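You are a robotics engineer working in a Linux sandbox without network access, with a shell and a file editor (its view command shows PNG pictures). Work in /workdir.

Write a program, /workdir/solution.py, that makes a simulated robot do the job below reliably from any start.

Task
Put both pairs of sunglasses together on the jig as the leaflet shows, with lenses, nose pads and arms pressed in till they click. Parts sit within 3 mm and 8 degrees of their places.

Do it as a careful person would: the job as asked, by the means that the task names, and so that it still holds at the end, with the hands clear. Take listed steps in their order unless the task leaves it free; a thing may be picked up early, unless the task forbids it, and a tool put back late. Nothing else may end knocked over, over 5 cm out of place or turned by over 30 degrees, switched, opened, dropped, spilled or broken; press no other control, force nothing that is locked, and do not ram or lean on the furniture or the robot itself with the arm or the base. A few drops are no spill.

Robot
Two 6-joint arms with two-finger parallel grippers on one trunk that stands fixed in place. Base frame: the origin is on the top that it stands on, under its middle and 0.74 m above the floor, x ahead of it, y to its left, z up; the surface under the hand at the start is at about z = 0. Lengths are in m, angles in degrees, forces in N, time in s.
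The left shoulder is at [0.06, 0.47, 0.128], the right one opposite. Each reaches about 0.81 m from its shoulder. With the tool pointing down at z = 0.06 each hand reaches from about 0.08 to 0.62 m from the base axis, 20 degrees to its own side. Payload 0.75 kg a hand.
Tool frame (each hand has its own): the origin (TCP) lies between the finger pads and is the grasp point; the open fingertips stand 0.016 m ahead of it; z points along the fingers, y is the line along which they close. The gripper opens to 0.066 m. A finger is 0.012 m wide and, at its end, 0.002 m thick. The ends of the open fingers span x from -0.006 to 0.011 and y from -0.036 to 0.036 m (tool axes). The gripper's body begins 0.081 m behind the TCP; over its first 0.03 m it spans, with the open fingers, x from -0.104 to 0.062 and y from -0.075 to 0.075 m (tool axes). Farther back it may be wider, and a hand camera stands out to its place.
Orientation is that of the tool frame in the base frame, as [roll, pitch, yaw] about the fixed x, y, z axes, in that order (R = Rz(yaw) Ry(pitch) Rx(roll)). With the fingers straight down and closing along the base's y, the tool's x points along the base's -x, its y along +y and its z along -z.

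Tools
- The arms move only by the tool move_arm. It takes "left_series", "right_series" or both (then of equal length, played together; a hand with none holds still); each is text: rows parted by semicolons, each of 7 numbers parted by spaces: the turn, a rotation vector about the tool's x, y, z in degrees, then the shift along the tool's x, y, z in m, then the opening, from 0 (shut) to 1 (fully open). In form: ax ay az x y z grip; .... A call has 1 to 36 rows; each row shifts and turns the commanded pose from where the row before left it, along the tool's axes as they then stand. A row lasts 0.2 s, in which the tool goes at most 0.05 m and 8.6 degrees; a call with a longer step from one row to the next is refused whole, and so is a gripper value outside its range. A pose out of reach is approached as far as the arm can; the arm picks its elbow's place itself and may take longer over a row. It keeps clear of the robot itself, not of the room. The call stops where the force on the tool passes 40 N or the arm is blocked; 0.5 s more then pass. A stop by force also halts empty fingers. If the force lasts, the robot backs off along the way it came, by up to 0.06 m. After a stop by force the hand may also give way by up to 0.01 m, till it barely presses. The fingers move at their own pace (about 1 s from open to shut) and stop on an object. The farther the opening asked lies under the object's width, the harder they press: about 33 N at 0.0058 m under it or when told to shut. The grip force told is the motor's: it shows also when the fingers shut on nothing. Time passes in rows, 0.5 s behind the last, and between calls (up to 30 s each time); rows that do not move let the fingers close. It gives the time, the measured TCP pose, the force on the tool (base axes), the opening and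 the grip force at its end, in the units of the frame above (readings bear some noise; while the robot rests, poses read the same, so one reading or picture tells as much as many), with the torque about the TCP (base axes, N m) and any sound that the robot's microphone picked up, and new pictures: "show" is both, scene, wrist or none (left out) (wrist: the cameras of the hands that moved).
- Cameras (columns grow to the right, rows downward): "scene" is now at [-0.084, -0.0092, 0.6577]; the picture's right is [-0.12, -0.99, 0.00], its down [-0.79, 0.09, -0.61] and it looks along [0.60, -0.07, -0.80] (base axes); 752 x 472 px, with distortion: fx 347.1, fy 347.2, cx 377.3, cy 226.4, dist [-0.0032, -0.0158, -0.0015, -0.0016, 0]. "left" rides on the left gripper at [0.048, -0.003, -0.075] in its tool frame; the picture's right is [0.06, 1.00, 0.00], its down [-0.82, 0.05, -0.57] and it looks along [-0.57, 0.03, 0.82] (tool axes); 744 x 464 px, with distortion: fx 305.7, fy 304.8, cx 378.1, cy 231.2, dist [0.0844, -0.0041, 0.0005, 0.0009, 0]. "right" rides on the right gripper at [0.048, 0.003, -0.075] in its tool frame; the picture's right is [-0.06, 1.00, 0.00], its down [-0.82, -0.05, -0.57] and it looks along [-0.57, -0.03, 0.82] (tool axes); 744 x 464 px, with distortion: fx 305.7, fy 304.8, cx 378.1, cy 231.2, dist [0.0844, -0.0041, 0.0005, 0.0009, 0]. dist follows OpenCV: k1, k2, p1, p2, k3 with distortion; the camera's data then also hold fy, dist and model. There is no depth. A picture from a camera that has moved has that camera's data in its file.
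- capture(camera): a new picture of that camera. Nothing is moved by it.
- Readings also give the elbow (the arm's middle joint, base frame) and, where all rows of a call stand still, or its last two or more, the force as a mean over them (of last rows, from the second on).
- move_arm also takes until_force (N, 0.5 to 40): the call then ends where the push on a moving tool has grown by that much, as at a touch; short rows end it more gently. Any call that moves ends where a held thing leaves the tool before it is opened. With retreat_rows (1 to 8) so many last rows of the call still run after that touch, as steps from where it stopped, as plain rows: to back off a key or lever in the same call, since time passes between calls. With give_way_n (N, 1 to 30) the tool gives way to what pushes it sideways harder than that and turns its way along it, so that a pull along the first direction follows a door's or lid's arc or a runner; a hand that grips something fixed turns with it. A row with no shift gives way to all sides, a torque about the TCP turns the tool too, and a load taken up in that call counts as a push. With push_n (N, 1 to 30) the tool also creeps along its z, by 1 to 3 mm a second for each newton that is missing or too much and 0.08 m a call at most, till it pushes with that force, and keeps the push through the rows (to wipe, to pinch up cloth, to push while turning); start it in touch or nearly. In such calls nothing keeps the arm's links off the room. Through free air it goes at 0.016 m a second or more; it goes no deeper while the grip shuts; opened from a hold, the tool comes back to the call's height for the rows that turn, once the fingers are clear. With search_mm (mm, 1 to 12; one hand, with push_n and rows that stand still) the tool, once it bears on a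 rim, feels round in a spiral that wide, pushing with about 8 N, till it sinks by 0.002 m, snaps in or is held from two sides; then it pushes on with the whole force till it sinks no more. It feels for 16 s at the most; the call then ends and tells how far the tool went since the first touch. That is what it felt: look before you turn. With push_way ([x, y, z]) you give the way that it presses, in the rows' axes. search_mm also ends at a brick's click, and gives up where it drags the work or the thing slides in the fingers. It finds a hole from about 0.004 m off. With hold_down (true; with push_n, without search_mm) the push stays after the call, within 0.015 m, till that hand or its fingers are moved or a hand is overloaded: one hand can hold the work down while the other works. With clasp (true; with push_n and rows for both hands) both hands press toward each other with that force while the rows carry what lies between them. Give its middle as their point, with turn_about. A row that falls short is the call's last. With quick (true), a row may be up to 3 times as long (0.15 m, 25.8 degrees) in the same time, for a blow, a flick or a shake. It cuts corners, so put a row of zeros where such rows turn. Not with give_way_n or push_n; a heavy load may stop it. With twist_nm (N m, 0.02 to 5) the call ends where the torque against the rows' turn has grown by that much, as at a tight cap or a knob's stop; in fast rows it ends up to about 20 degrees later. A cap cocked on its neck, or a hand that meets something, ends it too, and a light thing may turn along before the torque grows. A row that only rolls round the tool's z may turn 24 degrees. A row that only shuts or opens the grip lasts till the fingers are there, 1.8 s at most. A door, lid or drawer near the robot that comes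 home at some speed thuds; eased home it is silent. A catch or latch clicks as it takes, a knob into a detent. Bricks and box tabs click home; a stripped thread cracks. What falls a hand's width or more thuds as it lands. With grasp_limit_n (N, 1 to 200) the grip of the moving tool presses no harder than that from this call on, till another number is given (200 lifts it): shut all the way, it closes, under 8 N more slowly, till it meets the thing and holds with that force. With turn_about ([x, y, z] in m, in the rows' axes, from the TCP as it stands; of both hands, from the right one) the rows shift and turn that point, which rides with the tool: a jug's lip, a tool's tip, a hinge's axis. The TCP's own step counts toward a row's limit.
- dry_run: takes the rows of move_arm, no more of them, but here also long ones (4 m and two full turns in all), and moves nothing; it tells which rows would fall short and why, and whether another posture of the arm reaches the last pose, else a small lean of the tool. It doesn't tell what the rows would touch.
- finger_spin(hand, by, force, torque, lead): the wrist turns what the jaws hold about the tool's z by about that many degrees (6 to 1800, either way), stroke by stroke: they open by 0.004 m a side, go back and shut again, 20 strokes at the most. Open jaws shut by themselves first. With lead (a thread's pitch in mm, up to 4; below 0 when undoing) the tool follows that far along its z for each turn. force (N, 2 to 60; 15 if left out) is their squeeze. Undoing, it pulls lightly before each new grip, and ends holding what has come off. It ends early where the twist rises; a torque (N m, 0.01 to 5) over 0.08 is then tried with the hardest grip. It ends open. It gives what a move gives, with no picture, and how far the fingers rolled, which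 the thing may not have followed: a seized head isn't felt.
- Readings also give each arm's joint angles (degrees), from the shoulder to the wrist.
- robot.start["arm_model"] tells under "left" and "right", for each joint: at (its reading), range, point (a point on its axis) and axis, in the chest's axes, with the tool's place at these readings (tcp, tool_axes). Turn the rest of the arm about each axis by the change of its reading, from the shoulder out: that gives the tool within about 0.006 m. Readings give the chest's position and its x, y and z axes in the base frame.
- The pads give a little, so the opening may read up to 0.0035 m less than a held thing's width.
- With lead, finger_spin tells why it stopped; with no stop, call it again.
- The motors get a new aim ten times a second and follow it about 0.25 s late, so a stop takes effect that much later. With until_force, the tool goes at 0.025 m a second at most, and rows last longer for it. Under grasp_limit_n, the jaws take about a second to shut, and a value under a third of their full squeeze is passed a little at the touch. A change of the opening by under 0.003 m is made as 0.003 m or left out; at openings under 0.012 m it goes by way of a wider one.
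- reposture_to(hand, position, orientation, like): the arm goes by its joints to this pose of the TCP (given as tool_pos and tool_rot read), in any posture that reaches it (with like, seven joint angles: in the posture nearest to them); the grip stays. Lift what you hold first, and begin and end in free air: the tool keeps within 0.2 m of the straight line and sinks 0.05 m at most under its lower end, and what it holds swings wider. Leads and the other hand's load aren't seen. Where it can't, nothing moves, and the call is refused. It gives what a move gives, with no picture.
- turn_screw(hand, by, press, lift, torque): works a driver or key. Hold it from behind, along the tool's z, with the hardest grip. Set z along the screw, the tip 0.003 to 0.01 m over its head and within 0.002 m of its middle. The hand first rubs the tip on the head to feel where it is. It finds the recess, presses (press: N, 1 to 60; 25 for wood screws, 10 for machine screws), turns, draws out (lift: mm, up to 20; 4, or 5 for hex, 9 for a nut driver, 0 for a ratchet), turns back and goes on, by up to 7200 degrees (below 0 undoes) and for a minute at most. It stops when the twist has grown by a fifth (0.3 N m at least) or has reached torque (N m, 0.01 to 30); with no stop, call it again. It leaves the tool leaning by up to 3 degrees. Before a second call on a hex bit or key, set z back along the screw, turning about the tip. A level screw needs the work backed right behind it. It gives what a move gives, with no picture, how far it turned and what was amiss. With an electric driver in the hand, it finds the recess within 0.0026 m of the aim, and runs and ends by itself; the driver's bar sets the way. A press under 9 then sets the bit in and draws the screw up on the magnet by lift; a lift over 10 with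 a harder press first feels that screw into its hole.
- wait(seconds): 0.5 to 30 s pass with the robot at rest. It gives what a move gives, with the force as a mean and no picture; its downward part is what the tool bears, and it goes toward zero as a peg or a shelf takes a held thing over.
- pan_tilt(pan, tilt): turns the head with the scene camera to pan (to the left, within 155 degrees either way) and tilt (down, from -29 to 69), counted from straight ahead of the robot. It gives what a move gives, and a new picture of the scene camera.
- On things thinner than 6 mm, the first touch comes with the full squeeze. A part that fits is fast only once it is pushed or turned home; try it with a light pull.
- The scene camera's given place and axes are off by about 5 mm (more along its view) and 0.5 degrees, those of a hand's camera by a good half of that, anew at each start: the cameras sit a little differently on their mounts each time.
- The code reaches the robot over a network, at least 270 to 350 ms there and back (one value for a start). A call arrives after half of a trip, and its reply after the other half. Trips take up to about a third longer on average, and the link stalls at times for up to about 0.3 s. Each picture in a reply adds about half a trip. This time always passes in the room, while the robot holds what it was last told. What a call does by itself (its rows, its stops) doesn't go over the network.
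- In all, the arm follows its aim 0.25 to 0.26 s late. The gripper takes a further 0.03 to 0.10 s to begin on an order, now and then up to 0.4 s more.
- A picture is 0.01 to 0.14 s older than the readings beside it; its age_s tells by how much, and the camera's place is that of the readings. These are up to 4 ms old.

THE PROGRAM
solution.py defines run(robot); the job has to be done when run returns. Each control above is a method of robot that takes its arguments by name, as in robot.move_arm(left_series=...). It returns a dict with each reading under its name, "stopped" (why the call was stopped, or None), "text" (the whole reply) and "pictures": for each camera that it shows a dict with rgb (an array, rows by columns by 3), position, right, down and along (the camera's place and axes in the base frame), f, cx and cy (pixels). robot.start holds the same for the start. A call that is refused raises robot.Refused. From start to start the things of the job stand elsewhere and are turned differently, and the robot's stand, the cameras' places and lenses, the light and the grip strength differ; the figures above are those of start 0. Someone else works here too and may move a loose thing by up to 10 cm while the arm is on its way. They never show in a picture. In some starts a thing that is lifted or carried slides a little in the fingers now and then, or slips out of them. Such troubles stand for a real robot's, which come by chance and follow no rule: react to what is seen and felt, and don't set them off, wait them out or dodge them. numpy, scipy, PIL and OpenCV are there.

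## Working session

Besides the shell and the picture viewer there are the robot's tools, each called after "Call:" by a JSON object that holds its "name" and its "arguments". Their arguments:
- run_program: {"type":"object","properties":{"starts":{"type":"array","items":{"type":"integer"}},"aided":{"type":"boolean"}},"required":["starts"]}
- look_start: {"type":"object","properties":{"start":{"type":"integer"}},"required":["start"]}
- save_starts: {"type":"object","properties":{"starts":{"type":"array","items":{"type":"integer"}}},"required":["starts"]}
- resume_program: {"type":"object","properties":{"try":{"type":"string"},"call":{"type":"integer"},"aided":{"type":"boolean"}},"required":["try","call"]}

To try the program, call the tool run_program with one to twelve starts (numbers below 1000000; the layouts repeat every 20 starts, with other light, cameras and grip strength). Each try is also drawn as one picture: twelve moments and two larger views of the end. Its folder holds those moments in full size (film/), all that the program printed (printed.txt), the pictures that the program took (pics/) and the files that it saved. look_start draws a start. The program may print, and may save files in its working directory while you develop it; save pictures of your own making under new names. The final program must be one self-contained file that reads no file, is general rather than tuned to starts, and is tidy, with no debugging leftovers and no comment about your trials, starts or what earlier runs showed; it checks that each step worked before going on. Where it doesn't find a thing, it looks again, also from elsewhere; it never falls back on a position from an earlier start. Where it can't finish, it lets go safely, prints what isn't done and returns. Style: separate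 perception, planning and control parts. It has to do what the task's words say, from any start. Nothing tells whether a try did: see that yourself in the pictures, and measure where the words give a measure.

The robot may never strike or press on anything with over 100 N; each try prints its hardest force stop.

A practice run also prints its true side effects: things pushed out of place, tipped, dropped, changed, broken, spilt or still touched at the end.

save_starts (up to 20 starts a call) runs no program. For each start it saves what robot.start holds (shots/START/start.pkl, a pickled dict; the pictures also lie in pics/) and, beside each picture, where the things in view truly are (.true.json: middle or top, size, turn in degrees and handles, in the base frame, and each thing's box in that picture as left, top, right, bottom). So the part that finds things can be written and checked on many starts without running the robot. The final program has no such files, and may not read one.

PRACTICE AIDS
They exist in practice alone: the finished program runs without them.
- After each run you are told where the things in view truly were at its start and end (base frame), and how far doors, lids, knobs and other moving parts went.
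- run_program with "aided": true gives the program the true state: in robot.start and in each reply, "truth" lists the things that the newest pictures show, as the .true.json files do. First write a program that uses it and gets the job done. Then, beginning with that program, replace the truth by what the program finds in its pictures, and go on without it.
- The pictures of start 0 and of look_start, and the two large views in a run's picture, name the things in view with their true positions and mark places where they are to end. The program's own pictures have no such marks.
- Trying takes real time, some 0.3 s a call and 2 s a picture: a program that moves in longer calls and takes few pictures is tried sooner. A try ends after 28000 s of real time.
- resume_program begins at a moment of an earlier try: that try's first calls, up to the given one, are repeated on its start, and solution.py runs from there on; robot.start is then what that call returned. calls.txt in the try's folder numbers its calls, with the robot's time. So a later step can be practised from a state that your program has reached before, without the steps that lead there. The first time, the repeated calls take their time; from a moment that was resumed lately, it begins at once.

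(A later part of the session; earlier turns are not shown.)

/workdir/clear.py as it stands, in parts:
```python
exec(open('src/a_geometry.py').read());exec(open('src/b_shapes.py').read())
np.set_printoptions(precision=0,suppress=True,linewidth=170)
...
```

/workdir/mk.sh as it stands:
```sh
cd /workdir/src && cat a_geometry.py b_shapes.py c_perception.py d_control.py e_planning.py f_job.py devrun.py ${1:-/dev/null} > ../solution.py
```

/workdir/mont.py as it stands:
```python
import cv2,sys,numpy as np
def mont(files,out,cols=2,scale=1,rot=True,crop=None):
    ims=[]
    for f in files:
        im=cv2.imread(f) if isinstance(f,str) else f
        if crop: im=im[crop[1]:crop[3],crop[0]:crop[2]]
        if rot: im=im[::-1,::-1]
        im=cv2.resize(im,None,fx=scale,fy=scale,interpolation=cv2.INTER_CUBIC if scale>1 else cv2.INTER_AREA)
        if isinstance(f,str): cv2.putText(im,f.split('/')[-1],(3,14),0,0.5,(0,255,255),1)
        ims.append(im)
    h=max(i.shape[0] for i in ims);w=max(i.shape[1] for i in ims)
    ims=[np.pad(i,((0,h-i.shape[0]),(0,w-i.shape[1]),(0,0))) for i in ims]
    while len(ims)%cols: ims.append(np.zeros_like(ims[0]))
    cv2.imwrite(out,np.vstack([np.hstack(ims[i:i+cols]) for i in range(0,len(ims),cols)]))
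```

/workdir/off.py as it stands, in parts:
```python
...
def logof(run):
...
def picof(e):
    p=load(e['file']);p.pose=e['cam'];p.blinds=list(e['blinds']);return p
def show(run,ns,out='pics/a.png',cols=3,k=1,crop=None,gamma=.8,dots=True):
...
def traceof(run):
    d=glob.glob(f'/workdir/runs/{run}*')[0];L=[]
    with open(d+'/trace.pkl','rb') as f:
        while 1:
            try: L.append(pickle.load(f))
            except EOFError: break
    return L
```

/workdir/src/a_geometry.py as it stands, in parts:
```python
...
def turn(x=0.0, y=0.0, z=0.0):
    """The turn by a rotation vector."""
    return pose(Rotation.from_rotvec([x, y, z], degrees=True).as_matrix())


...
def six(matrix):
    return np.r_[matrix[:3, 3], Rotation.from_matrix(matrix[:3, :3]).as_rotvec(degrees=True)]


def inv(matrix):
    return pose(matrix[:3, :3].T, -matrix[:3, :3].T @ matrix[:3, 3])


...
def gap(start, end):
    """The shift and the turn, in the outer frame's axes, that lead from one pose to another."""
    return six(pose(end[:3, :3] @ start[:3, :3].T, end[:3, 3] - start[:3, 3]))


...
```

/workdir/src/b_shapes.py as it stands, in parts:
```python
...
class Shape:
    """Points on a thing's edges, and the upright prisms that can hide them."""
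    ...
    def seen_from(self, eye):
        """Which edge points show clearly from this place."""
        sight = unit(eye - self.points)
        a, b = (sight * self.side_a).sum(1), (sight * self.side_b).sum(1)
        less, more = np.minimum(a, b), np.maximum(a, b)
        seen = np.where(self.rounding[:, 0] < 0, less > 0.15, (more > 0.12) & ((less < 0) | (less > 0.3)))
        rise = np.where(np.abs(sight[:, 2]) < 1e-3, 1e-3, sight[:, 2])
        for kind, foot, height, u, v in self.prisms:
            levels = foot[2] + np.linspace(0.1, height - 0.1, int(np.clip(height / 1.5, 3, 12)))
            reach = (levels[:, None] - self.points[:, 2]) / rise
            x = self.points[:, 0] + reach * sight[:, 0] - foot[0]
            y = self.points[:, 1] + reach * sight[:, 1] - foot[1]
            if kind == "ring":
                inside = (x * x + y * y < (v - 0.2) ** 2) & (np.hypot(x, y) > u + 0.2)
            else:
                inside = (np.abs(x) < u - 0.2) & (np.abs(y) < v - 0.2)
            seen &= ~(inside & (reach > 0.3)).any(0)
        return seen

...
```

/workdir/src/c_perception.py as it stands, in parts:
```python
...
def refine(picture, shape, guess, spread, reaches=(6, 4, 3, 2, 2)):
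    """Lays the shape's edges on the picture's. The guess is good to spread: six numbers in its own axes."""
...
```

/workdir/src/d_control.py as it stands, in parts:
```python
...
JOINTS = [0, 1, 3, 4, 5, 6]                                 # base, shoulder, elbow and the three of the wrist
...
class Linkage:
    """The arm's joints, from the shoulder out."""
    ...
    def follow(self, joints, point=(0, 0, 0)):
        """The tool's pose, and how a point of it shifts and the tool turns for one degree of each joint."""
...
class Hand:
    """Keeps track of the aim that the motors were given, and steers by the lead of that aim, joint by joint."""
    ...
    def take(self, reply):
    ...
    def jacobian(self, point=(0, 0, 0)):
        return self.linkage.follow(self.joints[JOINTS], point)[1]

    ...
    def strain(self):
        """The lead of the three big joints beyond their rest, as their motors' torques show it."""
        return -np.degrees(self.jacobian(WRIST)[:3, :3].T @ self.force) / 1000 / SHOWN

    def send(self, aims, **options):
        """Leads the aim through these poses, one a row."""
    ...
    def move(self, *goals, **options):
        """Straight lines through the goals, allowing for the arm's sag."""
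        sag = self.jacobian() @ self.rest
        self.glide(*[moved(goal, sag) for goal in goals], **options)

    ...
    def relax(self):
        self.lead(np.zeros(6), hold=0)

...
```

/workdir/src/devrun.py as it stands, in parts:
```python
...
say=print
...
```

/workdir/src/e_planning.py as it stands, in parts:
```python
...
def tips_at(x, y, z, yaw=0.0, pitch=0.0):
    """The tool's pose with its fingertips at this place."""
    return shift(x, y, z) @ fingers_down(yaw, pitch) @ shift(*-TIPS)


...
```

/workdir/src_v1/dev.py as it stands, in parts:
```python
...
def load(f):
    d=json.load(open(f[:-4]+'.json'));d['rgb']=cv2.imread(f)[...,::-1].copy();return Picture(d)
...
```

Call:
{"name": "run_program", "arguments": {"starts": [0]}}

```text
start 0: the program ran to its end; ended at 257 s after 157 calls; force stops 0; side effects: none; picture: runs/029_start0/film.png
truly, at the start (base frame, m): tortoiseshell sunglasses front middle [0.232, 0.282, 0.026], turned -88.0 degrees; coral sunglasses front middle [0.239, -0.307, 0.026], turned -98.0 degrees; green lens middle [0.293, 0.334, 0.023], turned -88.0 degrees; green lens middle [0.297, 0.234, 0.023], turned -88.0 degrees; orange nose pad middle [0.294, 0.284, 0.025], turned -88.0 degrees; tortoiseshell sunglasses arm middle [0.338, 0.32, 0.08], turned -88.0 degrees; tortoiseshell sunglasses arm middle [0.34, 0.25, 0.08], turned -88.0 degrees; blue lens middle [0.308, -0.266, 0.023], turned -98.0 degrees; blue lens middle [0.294, -0.365, 0.023], turned -98.0 degrees; white nose pad middle [0.301, -0.316, 0.025], turned -98.0 degrees; coral sunglasses arm middle [0.35, -0.288, 0.08], turned -98.0 degrees; coral sunglasses arm middle [0.34, -0.357, 0.08], turned -98.0 degrees; sunglasses jig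 middle [0.35, 0.0, 0.018], turned -90.0 degrees; tortoiseshell parts board middle [0.287, 0.284, 0.022], turned -88.0 degrees; leaflet middle [0.556, -0.084, 0.133], turned -85.0 degrees; coral parts board middle [0.293, -0.315, 0.022], turned -98.0 degrees
truly, at the end (base frame, m): tortoiseshell sunglasses front middle [0.232, 0.282, 0.026], turned -88.0 degrees; coral sunglasses front middle [0.239, -0.307, 0.026], turned -98.0 degrees; green lens middle [0.293, 0.334, 0.023], turned -88.0 degrees; green lens middle [0.297, 0.234, 0.023], turned -88.0 degrees; orange nose pad middle [0.294, 0.284, 0.025], turned -88.0 degrees; tortoiseshell sunglasses arm middle [0.338, 0.32, 0.08], turned -88.0 degrees; tortoiseshell sunglasses arm middle [0.34, 0.25, 0.08], turned -88.0 degrees; blue lens middle [0.308, -0.266, 0.023], turned -98.0 degrees; blue lens middle [0.294, -0.365, 0.023], turned -98.0 degrees; white nose pad middle [0.301, -0.316, 0.025], turned -98.0 degrees; coral sunglasses arm middle [0.35, -0.288, 0.08], turned -98.0 degrees; coral sunglasses arm middle [0.34, -0.357, 0.08], turned -98.0 degrees; sunglasses jig middle [0.35, 0.0, 0.018], turned -90.0 degrees; tortoiseshell parts board middle [0.287, 0.284, 0.022], turned -88.0 degrees; leaflet middle [0.556, -0.084, 0.133], turned -85.0 degrees; coral parts board middle [0.293, -0.315, 0.022], turned -98.0 degrees
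0.1 -0.3 -0.6  0.   0.3 -0.1] [ 1.8  -0.6   5.7  -0.36 -0.41  0.13] [ 2.87 -0.71  7.74 -0.87 -0.49  0.  ] [-0.93  1.76 -0.25]
2.6 [-0.1 -0.3 -0.6  0.   0.4 -0.2] [ 2.   -0.6   5.7  -0.36 -0.41  0.03] [ 2.96 -0.71  7.79 -0.87 -0.49  0.  ] [-0.77  0.74 -0.17]
2.8 [-0.2 -0.3 -0.6  0.   0.3 -0.2] [ 2.   -0.6   5.7  -0.36 -0.41  0.03] [ 3.19 -0.71  7.78 -0.87 -0.49  0.  ] [-0.49  0.9  -0.26]
3.0 [-0.2 -0.3 -0.6  0.   0.3 -0.2] [ 2.1  -0.6   5.8  -0.36 -0.41  0.03] [ 3.41 -0.71  7.78 -0.87 -0.49  0.  ] [-0.09  0.71 -0.09]
2.8 [-0.2 -0.3 -0.6  0.   0.3 -0.2] [ 2.2  -0.6   5.8  -0.36 -0.41  0.03] [ 3.19 -0.71  7.78 -0.87 -0.49  0.  ] [-0.76  0.99 -0.47]
2.6 [-0.2 -0.2 -0.6  0.   0.4 -0.2] [ 2.3  -0.7   5.9  -0.36 -0.41  0.03] [ 2.96 -0.71  7.79 -0.87 -0.49  0.  ] [-1.9   3.3  -0.76]
2.4 [-0.2 -0.2 -0.7  0.   0.4 -0.2] [ 2.4  -0.7   6.1  -0.36 -0.41  0.03] [ 2.87 -0.71  7.74 -0.87 -0.49  0.  ] [-1.97  3.   -0.72]
2.2 [-0.2 -0.2 -0.7  0.   0.4 -0.2] [ 2.5  -0.7   6.2  -0.36 -0.41  0.03] [ 2.65 -0.72  7.75 -0.87 -0.49  0.  ] [-0.1   0.78  0.  ]
2.0 [-0.2 -0.2 -0.7  0.   0.4 -0.2] [ 2.5  -0.7   6.1  -0.36 -0.41  0.03] [ 2.43 -0.72  7.75 -0.87 -0.49  0.  ] [0.06 0.13 0.18]
1.8 [-0.2 -0.2 -0.7  0.   0.4 -0.2] [ 2.5  -0.6   6.1  -0.36 -0.41  0.03] [ 2.2  -0.72  7.76 -0.87 -0.49  0.  ] [ 0.3  -0.05  0.1 ]
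1.6 [-0.2 -0.2 -0.7  0.   0.4 -0.2] [ 2.5  -0.6   6.1  -0.36 -0.41  0.03] [ 1.98 -0.73  7.76 -0.87 -0.49  0.  ] [-0.47 -0.09  0.19]
1.4 [-0.2 -0.2 -0.7  0.   0.4 -0.2] [ 2.5  -0.6   6.1  -0.36 -0.41  0.03] [ 1.85 -0.73  7.81 -0.87 -0.49  0.  ] [ 0.23  0.6  -0.36]
1.2 [-0.2 -0.2 -0.7  0.   0.4 -0.2] [ 2.5  -0.6   6.1  -0.36 -0.41  0.03] [ 1.62 -0.73  7.81 -0.87 -0.49  0.  ] [-0.15  0.43 -0.07]
1.0 [-0.2 -0.2 -0.7  0.   0.4 -0.2] [ 2.5  -0.6   6.1  -0.36 -0.41  0.13] [ 1.44 -0.73  7.73 -0.87 -0.49  0.  ] [-0.05  0.53 -0.11]
0.8 [-0.2 -0.2 -0.7  0.   0.4 -0.2] [ 2.5  -0.5   6.1  -0.36 -0.41  0.13] [ 1.22 -0.74  7.73 -0.87 -0.49  0.  ] [-0.06  0.39 -0.08]
0.6 [-0.2 -0.2 -0.7  0.   0.4 -0.2] [ 2.4  -0.5   6.1  -0.36 -0.41  0.13] [ 0.99 -0.74  7.73 -0.87 -0.49  0.  ] [-0.32  0.48 -0.36]
0.4 [-0.2 -0.2 -0.7  0.   0.4 -0.1] [ 2.4  -0.5   6.   -0.35 -0.41  0.23] [ 0.86 -0.74  7.78 -0.87 -0.49  0.  ] [ 0.94 -1.41  0.29]
0.2 [-0.2 -0.2 -0.7  0.   0.4 -0.1] [ 2.3  -0.4   5.9  -0.35 -0.41  0.23] [ 0.64 -0.74  7.79 -0.87 -0.49  0.  ] [ 1.19 -1.3   0.28]
-0.0 [-0.2 -0.2 -0.6  0.   0.4 -0.1] [ 2.2  -0.4   5.8  -0.35 -0.41  0.23] [ 0.41 -0.75  7.79 -0.87 -0.49  0.  ] [ 1.25 -1.19  0.48]
```

```bash
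cd /workdir; head -126 runs/029_start0/printed.txt | cut -d']' -f1,4 | tr -s ' ' | cut -c1-70
```

```text
joint 4
0.0 [0. 0. 0. 0. 0. 0.] [ 1.53 -2.71 -1.23
0.1 [ 0. 0. 0. -0.3 0.1 0.3] [ 0.34 -0.01 -1.49
0.2 [ 0. 0. 0. -0.4 0.1 0.3] [ 0.53 -0.32 -1.29
0.3 [ 0. 0. 0. -0.4 0.4 0.3] [-0.08 0.54 -1.81
0.4 [ 0. -0.1 0. -0.4 0.4 0.3] [ 1.13 -1.87 -1.17
0.5 [ 0. -0.1 0. -0.4 0.4 0.3] [ 1.05 -1.53 -0.71
0.6 [ 0. -0.1 -0.1 -0.4 0.7 0.3] [-0.17 0.53 -1.69
0.7 [ 0. -0.1 -0.1 -0.4 0.7 0.3] [-0.44 0.79 -1.62
0.8 [ 0. -0.1 -0.1 -0.4 0.8 0.3] [ 0.91 -1.06 -0.64
0.9 [ 0. -0.1 -0.1 -0.4 0.9 0.3] [ 0.24 0.29 -1.34
1.0 [ 0. -0.2 -0.1 -0.4 0.9 0.3] [ 0.56 -0.74 -0.95
1.1 [ 0. -0.2 -0.1 -0.4 0.9 0.3] [ 1.75 -2.85 -0.56
1.2 [ 0. -0.2 -0.1 -0.1 1.2 0. ] [ 0.14 0.05 -1.48
1.3 [ 0. -0.2 -0.1 -0.1 1.2 0. ] [ 0. -0.38 -1.28
1.4 [ 0. -0.2 -0.1 -0.1 1.2 0.1] [ 1.79 -2.28 -0.62
1.5 [ 0. -0.2 -0.1 -0.3 1.5 0.1] [ 1.36 -1.82 -0.33
1.6 [ 0. -0.2 -0.1 -0.3 1.6 0.1] [ 0.44 -0.29 -0.43
1.7 [ 0. -0.3 -0.1 -0.3 1.6 0.1] [ 1.7 -2.34 -0.15
1.8 [ 0. -0.3 -0.1 -0.3 1.6 0.1] [ 1.59 -2.36 0.03
1.9 [ 0. -0.3 -0.1 -0.3 1.6 0.1] [ 2.55 -4.75 0.71
2.0 [ 0. -0.3 -0.1 -0.2 2.3 -0.2] [-1.94 3.36 -1.71
1.9 [ 0. -0.3 -0.1 -0.2 2.3 -0.2] [-0.11 -0.31 -0.2 
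1.8 [ 0. -0.3 -0.1 -0.2 2.2 -0.2] [-0.1 -0.48 -0.33
1.7 [ 0. -0.3 -0.1 -0.2 2.2 -0.2] [-0.41 0.65 -0.19
1.6 [ 0. -0.3 -0.1 -0.2 1.9 -0.1] [ 0.41 -1.04 -0.08
1.5 [ 0. -0.3 -0.2 -0.2 1.9 -0.1] [-1.35 1.4 -1. 
1.4 [ 0. -0.3 -0.2 -0.2 1.9 -0.1] [-1.87 3.46 -1.04
1.3 [ 0. -0.3 -0.2 -0.2 1.7 -0.1] [ 0.3 -0.97 0.04
1.2 [ 0. -0.3 -0.2 -0.2 1.7 -0.1] [-1.14 1.66 -0.46
1.1 [ 0. -0.3 -0.3 -0.2 1.7 -0.1] [-1.09 1.58 -0.72
1.0 [ 0. -0.3 -0.3 -0.1 1.4 -0.1] [ 0.11 0.53 -0.26
0.9 [ 0. -0.3 -0.3 -0.1 1.3 -0.1] [-0.32 0.56 -0.71
0.8 [ 0. -0.3 -0.3 -0.2 1.3 -0.1] [-0.02 0.76 -0.31
0.7 [-0.1 -0.3 -0.3 -0.2 0.9 0.1] [ 0.65 -1.32 0.39
0.6 [-0.1 -0.3 -0.3 -0.1 0.9 0.1] [ 1.01 -1.62 0.73
0.5 [-0.1 -0.3 -0.3 -0.1 0.9 0.1] [ 0.21 -0.36 -0.48
0.4 [-0.1 -0.3 -0.3 -0.1 0.9 0. ] [-0.41 0.88 -0.17
0.3 [-0.1 -0.3 -0.3 -0.1 0.8 -0.1] [0.12 0.76 0.19
0.2 [-0.1 -0.3 -0.3 -0.1 0.8 -0.1] [-1.78 3.61 -1.52
0.1 [-0.1 -0.3 -0.3 -0.1 0.7 0.1] [ 0.29 -0.25 -0.13
-0.0 [-0.1 -0.3 -0.4 -0.1 0.6 0.1] [-1.38 3.2 -1.18
joint 5
0.0 [-0.1 -0.3 -0.4 -0.1 0.6 0.1] [-1.49 3.1 -0.95
0.1 [-0.1 -0.3 -0.4 -0.1 0.6 0.1] [-1.08 2.82 -0.83
0.2 [-0.1 -0.3 -0.4 -0.1 0.6 0.1] [ 0.39 -0.25 0.53
0.3 [-0.1 -0.3 -0.4 -0.1 0.6 0.1] [ 0.37 -0.52 0.35
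0.4 [-0.1 -0.3 -0.4 -0.1 0.6 0.1] [ 0.69 -0.6 0.41
0.5 [-0.1 -0.3 -0.4 -0.1 0.1 0.5] [ 1.84 -2.94 1.07
0.6 [-0.1 -0.3 -0.3 -0.1 0.1 0.5] [ 1.63 -2.83 1.32
0.7 [-0.1 -0.3 -0.3 -0.1 0.1 0.7] [ 1.35 -1.89 0.44
0.8 [-0.1 -0.3 -0.3 -0.1 0.1 0.8] [ 1.5 -2.63 0.58
0.9 [-0.1 -0.4 -0.2 -0.2 0.1 0.9] [ 1.96 -2.46 0.25
1.0 [-0.1 -0.4 -0.2 -0.2 0.1 1. ] [ 0.69 -1.03 0.2 
1.1 [-0.1 -0.4 -0.2 -0.2 0.1 1. ] [ 0.78 -0.98 0.04
1.2 [-0.1 -0.4 -0.2 -0.2 0.1 1.1] [ 0.72 -1.2 0.03
1.3 [-0.1 -0.4 -0.2 -0.2 0.1 1.2] [ 0.92 -0.62 0.12
1.4 [-0.1 -0.4 -0.2 -0.2 0.1 1.6] [-0.02 0.41 0.1 
1.5 [-0.1 -0.4 -0.2 -0.2 0.1 1.6] [ 0.09 0.29 -0.03
1.6 [ 0. -0.4 -0.2 -0.2 0.1 1.6] [ 1.08 -1.69 0.97
1.7 [ 0. -0.4 -0.2 -0.3 0.1 1.8] [ 1. -1.83 0.94
1.8 [ 0. -0.4 -0.1 -0.3 0.1 1.8] [ 0.85 -0.84 0.36
1.9 [ 0. -0.4 -0.1 -0.3 0.1 1.9] [ 0.86 -0.96 0.44
2.0 [ 0. -0.4 -0.1 -0.3 0.1 1.9] [ 0.98 -1.02 -0.03
1.9 [ 0. -0.4 -0.1 -0.3 0.1 1.9] [ 0.59 -0.78 -0.08
1.8 [ 0. -0.4 -0.1 -0.3 0.1 1.9] [ 0.79 -0.66 0.17
1.7 [ 0. -0.4 -0.1 -0.3 0.1 1.9] [ 0.01 0.46 -0.07
1.6 [ 0. -0.4 -0.1 -0.3 0.1 1.9] [-0.25 0.67 -0.25
1.5 [ 0. -0.4 -0.1 -0.3 0.1 1.9] [-0.14 0.22 -0.11
1.4 [ 0. -0.4 -0.2 -0.3 0.1 1.9] [-0.13 0.17 0.07
1.3 [ 0. -0.4 -0.3 -0.2 0.6 1.2] [-2.11 4.5 -2.39
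1.2 [ 0. -0.4 -0.3 -0.2 0.6 1.2] [-2.24 4.17 -1.61
1.1 [ 0. -0.4 -0.4 -0.2 0.6 1.2] [-1.72 3.58 -1.34
1.0 [ 0. -0.4 -0.4 -0.2 0.6 1.1] [-0.44 0.84 -0.08
0.9 [-0.1 -0.4 -0.4 -0.2 0.5 1.1] [0.38 0.55 0.19
0.8 [-0.1 -0.4 -0.4 -0.2 0.4 1.1] [0.29 0.33 0.36
0.7 [-0.1 -0.4 -0.4 -0.2 0.4 1.1] [-0.02 0.14 0.22
0.6 [-0.1 -0.4 -0.4 -0.2 0.4 1.1] [0.42 0.04 0.5 
0.5 [-0.1 -0.4 -0.4 -0.2 0.4 1.1] [-0.58 1.59 -0.29
0.4 [-0.1 -0.4 -0.4 -0.2 0.4 1.1] [-0.77 1.88 -0.06
0.3 [-0.1 -0.3 -0.4 -0.3 0.4 0.6] [ 0.24 -0.12 0.71
0.2 [-0.1 -0.3 -0.4 -0.3 0.4 0.5] [ 0.28 -0.43 0.68
0.1 [-0.1 -0.3 -0.4 -0.3 0.4 0.5] [ 0.3 -0.52 0.49
-0.0 [-0.1 -0.3 -0.4 -0.3 0.4 0.5] [ 0.23 -0.12 0.62
joint 3
0.0 [-0.1 -0.3 -0.4 -0.3 0.3 0.5] [ 0.11 -0.41 0.63
0.1 [-0.1 -0.3 -0.4 -0.3 0.3 0.5] [ 0.21 -0.15 0.28
0.2 [-0.1 -0.3 -0.4 0. 0.3 0.1] [-0.67 1.76 -0.36
0.3 [-0.1 -0.3 -0.4 0. 0.3 0.1] [ 0.73 -1.31 0.49
0.4 [-0.1 -0.3 -0.4 0. 0.3 0.1] [ 0.68 -0.48 0.12
0.5 [-0.1 -0.3 -0.4 0. 0.3 0.1] [ 0.97 -0.3 0.21
0.6 [-0.1 -0.3 -0.4 0. 0.3 0.1] [ 0.73 -0.55 0.26
0.7 [-0.2 -0.3 -0.3 0.4 0.2 0.2] [ 2.07 -2.2 0.24
0.8 [-0.2 -0.4 -0.3 0.4 0.2 0.2] [ 1.21 -1.88 1.21
0.9 [-0.2 -0.4 -0.3 0.4 0.2 0.2] [ 0.91 -1.69 0.65
1.0 [-0.2 -0.4 -0.3 0.4 0.2 0.2] [ 1.09 -1.49 0.67
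1.1 [-0.2 -0.4 -0.3 0.6 0.2 0.3] [ 1.9 -2.41 0.54
1.2 [-0.2 -0.4 -0.2 0.7 0.2 0.3] [ 1.24 -1.27 0.14
1.3 [-0.2 -0.4 -0.2 0.9 0.2 0.3] [ 1.41 -1.15 0.09
1.4 [-0.2 -0.4 -0.2 0.9 0.2 0.3] [ 1.08 0.17 -0.3 
1.5 [-0.2 -0.4 -0.2 0.9 0.2 0.3] [0.75 0.47 0.15
1.6 [-0.2 -0.4 -0.2 1.2 0.2 0.3] [ 0.47 1.28 -0.83
1.7 [-0.2 -0.4 -0.2 1.2 0.2 0.2] [ 0.3 1.33 -0.75
1.8 [-0.3 -0.4 -0.3 1.5 0.4 0.2] [-0.17 1.64 -1.23
1.9 [-0.3 -0.4 -0.3 1.5 0.4 0.1] [ 0. 2.28 -1.64
2.0 [-0.3 -0.4 -0.3 1.5 0.4 0. ] [-0.12 2. -1.47
1.9 [-0.3 -0.4 -0.3 1.5 0.4 0. ] [ 0.21 0.73 -0.39
1.8 [-0.3 -0.4 -0.3 1.5 0.4 0. ] [ 0.11 1.06 -0.38
1.7 [-0.3 -0.4 -0.3 1.5 0.4 0. ] [ 0.29 0.54 -0.18
1.6 [-0.3 -0.4 -0.3 1.5 0.4 0. ] [ 0.82 -0.38 0.09
1.5 [-0.3 -0.4 -0.3 1.5 0.4 0. ] [ 2.1 -2.32 0.61
1.4 [-0.3 -0.4 -0.3 1.5 0.4 0. ] [ 0.91 -0.84 0.28
1.3 [-0.3 -0.4 -0.3 1.5 0.3 0. ] [ 0.75 -0.71 0.09
1.2 [-0.3 -0.4 -0.3 1.5 0.3 0. ] [ 0.85 -0.51 -0.04
1.1 [-0.2 -0.4 -0.3 0.8 0.3 0.1] [-0.01 1.61 -0.46
1.0 [-0.2 -0.4 -0.3 0.8 0.3 0.1] [-0.09 1.45 -0.33
0.9 [-0.2 -0.4 -0.3 0.8 0.3 0.1] [-0.02 1.93 -1.36
0.8 [-0.2 -0.4 -0.3 0.8 0.4 0.1] [-0.09 1.93 -1.03
0.7 [-0.2 -0.4 -0.3 0.8 0.4 0.1] [-0.08 1.23 -0.94
0.6 [-0.2 -0.4 -0.3 0.7 0.4 0.1] [ 0.05 1.43 -1.03
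0.5 [-0.2 -0.4 -0.3 0.7 0.4 0.1] [-0.12 1.38 -0.86
0.4 [ 0. -0.4 -0.3 0. 0.3 0.2] [ 0.75 -1.15 0.99
0.3 [ 0. -0.4 -0.3 0. 0.3 0.3] [ 0.47 -1.11 0.93
0.2 [ 0. -0.4 -0.3 0. 0.3 0.3] [ 1.03 -1.11 0.51
0.1 [ 0. -0.4 -0.3 0. 0.3 0.3] [ 0.81 -1.17 0.52
-0.0 [ 0. -0.4 -0.3 0. 0.3 0.3] [-0.03 -0.01 0. 
```

```bash
cd /workdir; cat > t.py <<'EOF'
from off import *
exec(open('src/d_control.py').read())
st=pickle.load(open('shots/0/start.pkl','rb'));K=Linkage(st,'left')
T=traceof('029');T=T[-157+3:] if 0 else T
j=np.array([e['joints'][JOINTS] for e in T]);i0=4
tool,J=K.follow(j[i0]);print(j[i0],Rotation.from_matrix(T[i0]['aim'][:3,:3]).as_euler('xyz',degrees=True))
M=J[3:,3:]-J[3:,:3]@np.linalg.solve(J[:3,:3],J[:3,3:]);print(M)
for k in range(i0,i0+123):
    w=M@(j[k]-j[i0])[3:];a=gap(T[i0]['aim'],T[k]['aim'])
    ideal=M@np.linalg.solve(J,a)[3:]
    d=M@(j[k]-j[k-1])[3:]
    if np.abs(d).max()>.22: print(k,'ideal',ideal,'got',w,'step base',d,'tool',tool[:3,:3].T@d,'res before',(w-d-ideal),'after',w-ideal)
EOF
python t.py
```

```text
[ 60.5  17.1  89.5 -24.9  63.1  70.8] [-179.13   25.45 -178.78]
[[-0.65  0.61 -0.43]
 [ 0.73  0.21 -0.01]
 [ 0.63  0.32  0.9 ]]
15 ideal [0.66 0.24 0.36] got [0.67 0.38 0.21] step base [0.12 0.28 0.01] tool [-0.11  0.28  0.04] res before [-0.1  -0.15 -0.16] after [ 0.01  0.14 -0.15]
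18 ideal [0.85 0.31 0.45] got [0.94 0.29 0.27] step base [ 0.31 -0.08 -0.03] tool [-0.27 -0.09  0.16] res before [-0.22  0.07 -0.15] after [ 0.09 -0.01 -0.18]
23 ideal [1.15 0.42 0.62] got [1.49 0.53 0.32] step base [0.49 0.22 0.02] tool [-0.45  0.21  0.2 ] res before [-0.15 -0.11 -0.31] after [ 0.34  0.12 -0.3 ]
27 ideal [0.9  0.32 0.49] got [1.2  0.45 0.28] step base [-0.23 -0.06 -0.01] tool [ 0.21 -0.06 -0.09] res before [ 0.53  0.19 -0.2 ] after [ 0.3   0.13 -0.21]
33 ideal [0.53 0.19 0.29] got [0.83 0.42 0.18] step base [-0.25  0.01 -0.03] tool [ 0.24  0.02 -0.08] res before [ 0.55  0.22 -0.08] after [ 0.3   0.23 -0.11]
36 ideal [0.36 0.13 0.19] got [0.51 0.24 0.14] step base [-0.33 -0.08  0.05] tool [ 0.28 -0.08 -0.19] res before [ 0.48  0.2  -0.11] after [ 0.15  0.11 -0.05]
49 ideal [-0.28 -0.01  0.42] got [-0.22  0.14  0.31] step base [-0.48 -0.11  0.2 ] tool [ 0.35 -0.1  -0.39] res before [ 0.54  0.27 -0.32] after [ 0.06  0.16 -0.12]
58 ideal [-0.67 -0.01  1.23] got [-0.62  0.06  1.24] step base [-0.17 -0.    0.36] tool [-0.  -0.  -0.4] res before [ 0.22  0.07 -0.36] after [0.05 0.07 0.  ]
71 ideal [-0.62 -0.01  1.14] got [-0.14  0.17  1.04] step base [ 0.54  0.18 -0.41] tool [-0.31  0.17  0.6 ] res before [-0.06 -0.01  0.3 ] after [ 0.48  0.18 -0.11]
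81 ideal [-0.19 -0.02  0.24] got [0.06 0.06 0.37] step base [ 0.28 -0.07 -0.51] tool [-0.03 -0.07  0.58] res before [-0.03  0.14  0.64] after [0.25 0.07 0.13]
87 ideal [-0.2   0.13  0.09] got [0.01 0.26 0.07] step base [-0.02  0.22 -0.17] tool [0.09 0.22 0.15] res before [ 0.23 -0.09  0.15] after [ 0.21  0.13 -0.02]
92 ideal [-0.53  0.5   0.4 ] got [-0.35  0.53  0.38] step base [-0.36  0.27  0.31] tool [ 0.19  0.28 -0.43] res before [ 0.54 -0.24 -0.33] after [ 0.18  0.04 -0.02]
103 ideal [-1.23  1.31  1.08] got [-0.95  1.38  1.13] step base [-0.07  0.26  0.25] tool [-0.05  0.26 -0.26] res before [ 0.36 -0.19 -0.2 ] after [0.28 0.07 0.05]
114 ideal [-0.78  0.79  0.64] got [-0.51  0.85  0.57] step base [ 0.41 -0.51 -0.35] tool [-0.22 -0.52  0.49] res before [-0.14  0.57  0.28] after [ 0.27  0.06 -0.07]
121 ideal [-0.33  0.28  0.22] got [-0.03  0.26  0.16] step base [ 0.35 -0.53 -0.38] tool [-0.15 -0.54  0.49] res before [-0.05  0.52  0.33] after [ 0.3  -0.02 -0.05]
```

```bash
cd /workdir/src; cat > exp.py <<'EOF'
def run(robot):
    h=Hand(robot,'left');h.move(tips_at(360,90,110,0,24));h.relax();h.send([h.aim]*10)
    q0=h.joints[JOINTS].copy();p0=h.pose;f0=h.linkage.follow(q0)[0];J=h.jacobian()
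    aim=lambda d:p0@inv(f0)@h.linkage.follow(q0+d)[0]
    rest=np.r_[0,-.8,-.2,0,0,0]
    for mode in ('plain','w1.2','w3','rep'):
        rng=np.random.default_rng(0);Q=[];t0=h.reply['time_s']
        for k in range(24):
            n=rest+np.r_[rng.uniform(-1,1,3)*[.3,.8,.7],0,0,0];a=aim(n)
            if mode=='plain': h.send([a]*4)
            elif mode[0]=='w': h.send([a@turn(z=float(mode[1:])),a,a,a])
            else:
                h.aim=a;h.take(robot.reposture_to(hand='left',position=list(a[:3,3]/1000),orientation=list(Rotation.from_matrix(a[:3,:3]).as_euler('xyz',degrees=True)),like=list(h.joints)))
            Q.append(np.r_[n[:3],h.joints[JOINTS]-q0,h.strain()])
        Q=np.array(Q);say(mode,(h.reply['time_s']-t0)/24,'std',Q[2:,6:9].std(0),'mean',Q[2:,6:9].mean(0));say(Q[:,6:9].T)
        for j in range(3):
            A=np.c_[Q[:,j]-Q[:,3+j],np.ones(len(Q))];c,r=np.linalg.lstsq(A,Q[:,9+j],rcond=None)[:2];say(j,c,np.sqrt(r/len(Q)))
EOF
cd ..; sh mk.sh exp.py
```

```text
(no output)
```

Call:
{"name": "run_program", "arguments": {"starts": [0]}}

```text
start 0: the program crashed; ended at 128 s after 80 calls; force stops 0; side effects: none; picture: runs/030_start0/film.png
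truly, at the start (base frame, m): tortoiseshell sunglasses front middle [0.232, 0.282, 0.026], turned -88.0 degrees; coral sunglasses front middle [0.239, -0.307, 0.026], turned -98.0 degrees; green lens middle [0.293, 0.334, 0.023], turned -88.0 degrees; green lens middle [0.297, 0.234, 0.023], turned -88.0 degrees; orange nose pad middle [0.294, 0.284, 0.025], turned -88.0 degrees; tortoiseshell sunglasses arm middle [0.338, 0.32, 0.08], turned -88.0 degrees; tortoiseshell sunglasses arm middle [0.34, 0.25, 0.08], turned -88.0 degrees; blue lens middle [0.308, -0.266, 0.023], turned -98.0 degrees; blue lens middle [0.294, -0.365, 0.023], turned -98.0 degrees; white nose pad middle [0.301, -0.316, 0.025], turned -98.0 degrees; coral sunglasses arm middle [0.35, -0.288, 0.08], turned -98.0 degrees; coral sunglasses arm middle [0.34, -0.357, 0.08], turned -98.0 degrees; sunglasses jig middle [0.35, 0.0, 0.018], turned -90.0 degrees; tortoiseshell parts board middle [0.287, 0.284, 0.022], turned -88.0 degrees; leaflet middle [0.556, -0.084, 0.133], turned -85.0 degrees; coral parts board middle [0.293, -0.315, 0.022], turned -98.0 degrees
truly, at the end (base frame, m): tortoiseshell sunglasses front middle [0.232, 0.282, 0.026], turned -88.0 degrees; coral sunglasses front middle [0.239, -0.307, 0.026], turned -98.0 degrees; green lens middle [0.293, 0.334, 0.023], turned -88.0 degrees; green lens middle [0.297, 0.234, 0.023], turned -88.0 degrees; orange nose pad middle [0.294, 0.284, 0.025], turned -88.0 degrees; tortoiseshell sunglasses arm middle [0.338, 0.32, 0.08], turned -88.0 degrees; tortoiseshell sunglasses arm middle [0.34, 0.25, 0.08], turned -88.0 degrees; blue lens middle [0.308, -0.266, 0.023], turned -98.0 degrees; blue lens middle [0.294, -0.365, 0.023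], turned -98.0 degrees; white nose pad middle [0.301, -0.316, 0.025], turned -98.0 degrees; coral sunglasses arm middle [0.35, -0.288, 0.08], turned -98.0 degrees; coral sunglasses arm middle [0.34, -0.357, 0.08], turned -98.0 degrees; sunglasses jig middle [0.35, 0.0, 0.018], turned -90.0 degrees; tortoiseshell parts board middle [0.287, 0.284, 0.022], turned -88.0 degrees; leaflet middle [0.556, -0.084, 0.133], turned -85.0 degrees; coral parts board middle [0.293, -0.315, 0.022], turned -98.0 degrees
plain 1.625 std [0.06 0.13 0.16] mean [-0.27  0.26  0.05]
[[-0.2 -0.3 -0.3 -0.2 -0.3 -0.2 -0.2 -0.2 -0.2 -0.2 -0.2 -0.2 -0.2 -0.3 -0.3 -0.4 -0.4 -0.3 -0.3 -0.3 -0.3 -0.3 -0.3 -0.3]
 [ 0.1 -0.1  0.3  0.3  0.3  0.3  0.4  0.4  0.4  0.4  0.4  0.3 -0.1  0.3  0.3  0.2  0.4  0.3  0.3  0.2  0.2  0.1  0.1  0. ]
 [ 0.3  0.1  0.2 -0.2 -0.2  0.   0.  -0.1  0.2  0.2 -0.2 -0.1 -0.2  0.3  0.2  0.2  0.   0.   0.2  0.2  0.   0.1  0.1  0.1]]
0 [0.4  0.01] [0.06]
1 [1.13 0.32] [0.15]
2 [1.19 0.1 ] [0.29]
w1.2 1.6250000000000002 std [0.08 0.1  0.23] mean [-0.23  0.21 -0.45]
[[-0.3 -0.2 -0.2 -0.2 -0.4 -0.3 -0.2 -0.2 -0.3 -0.1 -0.2 -0.2 -0.2 -0.2 -0.4 -0.2 -0.1 -0.2 -0.2 -0.2 -0.2 -0.3 -0.3 -0.3]
 [ 0.3  0.2  0.2  0.2  0.4  0.2  0.3  0.3  0.2  0.3  0.3  0.1  0.1  0.3  0.3  0.2  0.4  0.2  0.1  0.1  0.2  0.1  0.   0.1]
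 [ 0.1 -0.1 -0.2 -0.8 -0.2 -0.3 -0.4 -0.5 -0.2 -0.9 -0.6 -0.3 -0.7 -0.1 -0.3 -0.9 -0.6 -0.4 -0.2 -0.4 -0.5 -0.4 -0.7 -0.4]]
0 [0.48 0.  ] [0.07]
1 [1.28 0.41] [0.13]
2 [1.41 0.18] [0.22]
w3 1.6291666666666664 std [0.08 0.12 0.16] mean [-0.22  0.28 -0.44]
[[-0.2 -0.2 -0.3 -0.3 -0.3 -0.1 -0.3 -0.2 -0.1 -0.2 -0.2 -0.1 -0.2 -0.3 -0.2 -0.3 -0.3 -0.1 -0.2 -0.2 -0.2 -0.3 -0.1 -0.3]
 [ 0.4  0.3  0.3  0.3  0.3  0.4  0.3  0.1  0.3  0.   0.2  0.2  0.2  0.1  0.3  0.2  0.5  0.4  0.4  0.5  0.2  0.4  0.3  0.3]
 [-0.2 -0.3 -0.3 -0.3 -0.6 -0.6 -0.3 -0.6 -0.7 -0.4 -0.6 -0.5 -0.4 -0.2 -0.2 -0.4 -0.4 -0.6 -0.5 -0.4 -0.4 -0.3 -0.8 -0.2]]
0 [0.21 0.01] [0.07]
1 [1.24 0.52] [0.12]
2 [1.21 0.05] [0.2]
Traceback (most recent call last):
  File "solution.py", line 1172, in run
    h.aim=a;h.take(robot.reposture_to(hand='left',position=list(a[:3,3]/1000),orientation=list(Rotation.from_matrix(a[:3,:3]).as_euler('xyz',degrees=True)),like=list(h.joints)))
                   ~~~~~~~~~~~~~~~~~~^^^^^^^^^^^^^^^^^^^^^^^^^^^^^^^^^^^^^^^^^^^^^^^^^^^^^^^^^^^^^^^^^^^^^^^^^^^^^^^^^^^^^^^^^^^^^^^^^^^^^^^^^^^^^^^^^^^^^^^^^^^^^^^^^^^^^^^^^^^
Refused: it found no way there; nothing moved
```

```bash
cd /workdir; wc -l runs/027_start0/calls.txt; tail -3 runs/027_start0/calls.txt; cat > t.py <<'EOF'
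from off import *
import types
L=logof('026')
def variant(lim):
    src=open('src/b_shapes.py').read().replace('(more > 0.12)','(more > %g)'%lim);g=dict(globals());exec(src,g);Shape.seen_from=g['Shape'].seen_from
for lim in (.12,.003):
    variant(lim);R={}
    for e in L:
        if e['name'] in('board','jig','held') and e['n']%2==(e['n']>44)*e['n']%2:
            p=picof(e);f=refine(p,e['shape'],e['guess'] if e['n']>44 and e['name']=='held' else e['pose'],[3,3,3,1,1,1] if e['name']!='held' else [.5,.5,.3,.4,1,.3]);R.setdefault(e['name'],[]).append((f.share,f.count))
            if e['n']>44: print(e['n'],e['name'],'%.2f'%f.share,f.count,six(inv(e['pose'])@f.pose))
    print(lim,{k:np.mean(v,0) for k,v in R.items()})
e=[e for e in L if e['n']==48][-1];f=refine(picof(e),e['shape'],e['guess'],[2,2,2,.5,.5,.5]);print(f.share,f.count,six(inv(e['guess'])@f.pose))
EOF
python t.py;  python -c "
from off import *
show('026',[44,45,47,48],cols=4,k=5,crop=(330,300,420,464),dots=False,gamma=.6)
"
```

```text
251 runs/027_start0/calls.txt
249 491.7 s move_arm
250 493.5 s move_arm
251 494.7 s move_arm
45 held 1.00 46 [ 0.  0.  0. -0. -0. -0.]
46 held 1.00 46 [ 0.  0.  0.  0. -0. -0.]
46 jig 0.65 393 [-0.04 -0.01  0.04 -0.01  0.   -0.01]
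47 held 1.00 46 [ 0.  0.  0. -0. -0. -0.]
47 jig 0.68 291 [-0.01 -0.01  0.01 -0.01  0.   -0.01]
48 held 1.00 46 [ 0.  0.  0.  0. -0. -0.]
48 jig 0.58 261 [-0.37  0.13  0.35  0.22  0.05  0.25]
0.12 {'jig': array([  0.75, 370.67]), 'board': array([  0.9 , 270.86]), 'held': array([ 0.95, 86.8 ])}
45 held 0.88 73 [-0.17 -0.09  0.04 -0.09  0.61 -0.15]
46 held 0.98 80 [-0.16 -0.1   0.04 -0.09  0.51 -0.13]
46 jig 0.64 404 [-0.05 -0.08  0.04  0.01 -0.    0.01]
47 held 0.89 73 [-0.12 -0.07  0.05 -0.06  0.33 -0.15]
47 jig 0.68 291 [-0.01 -0.01  0.01 -0.01  0.   -0.01]
48 held 0.88 71 [-0.12 -0.07  0.04 -0.07  0.39 -0.1 ]
48 jig 0.58 261 [-0.37  0.13  0.35  0.22  0.05  0.25]
0.003 {'jig': array([  0.74, 385.67]), 'board': array([  0.88, 287.86]), 'held': array([ 0.92, 94.13])}
0.5280373831775701 226 [ 1.08  0.23 -1.62  1.07  0.68  0.91]
```

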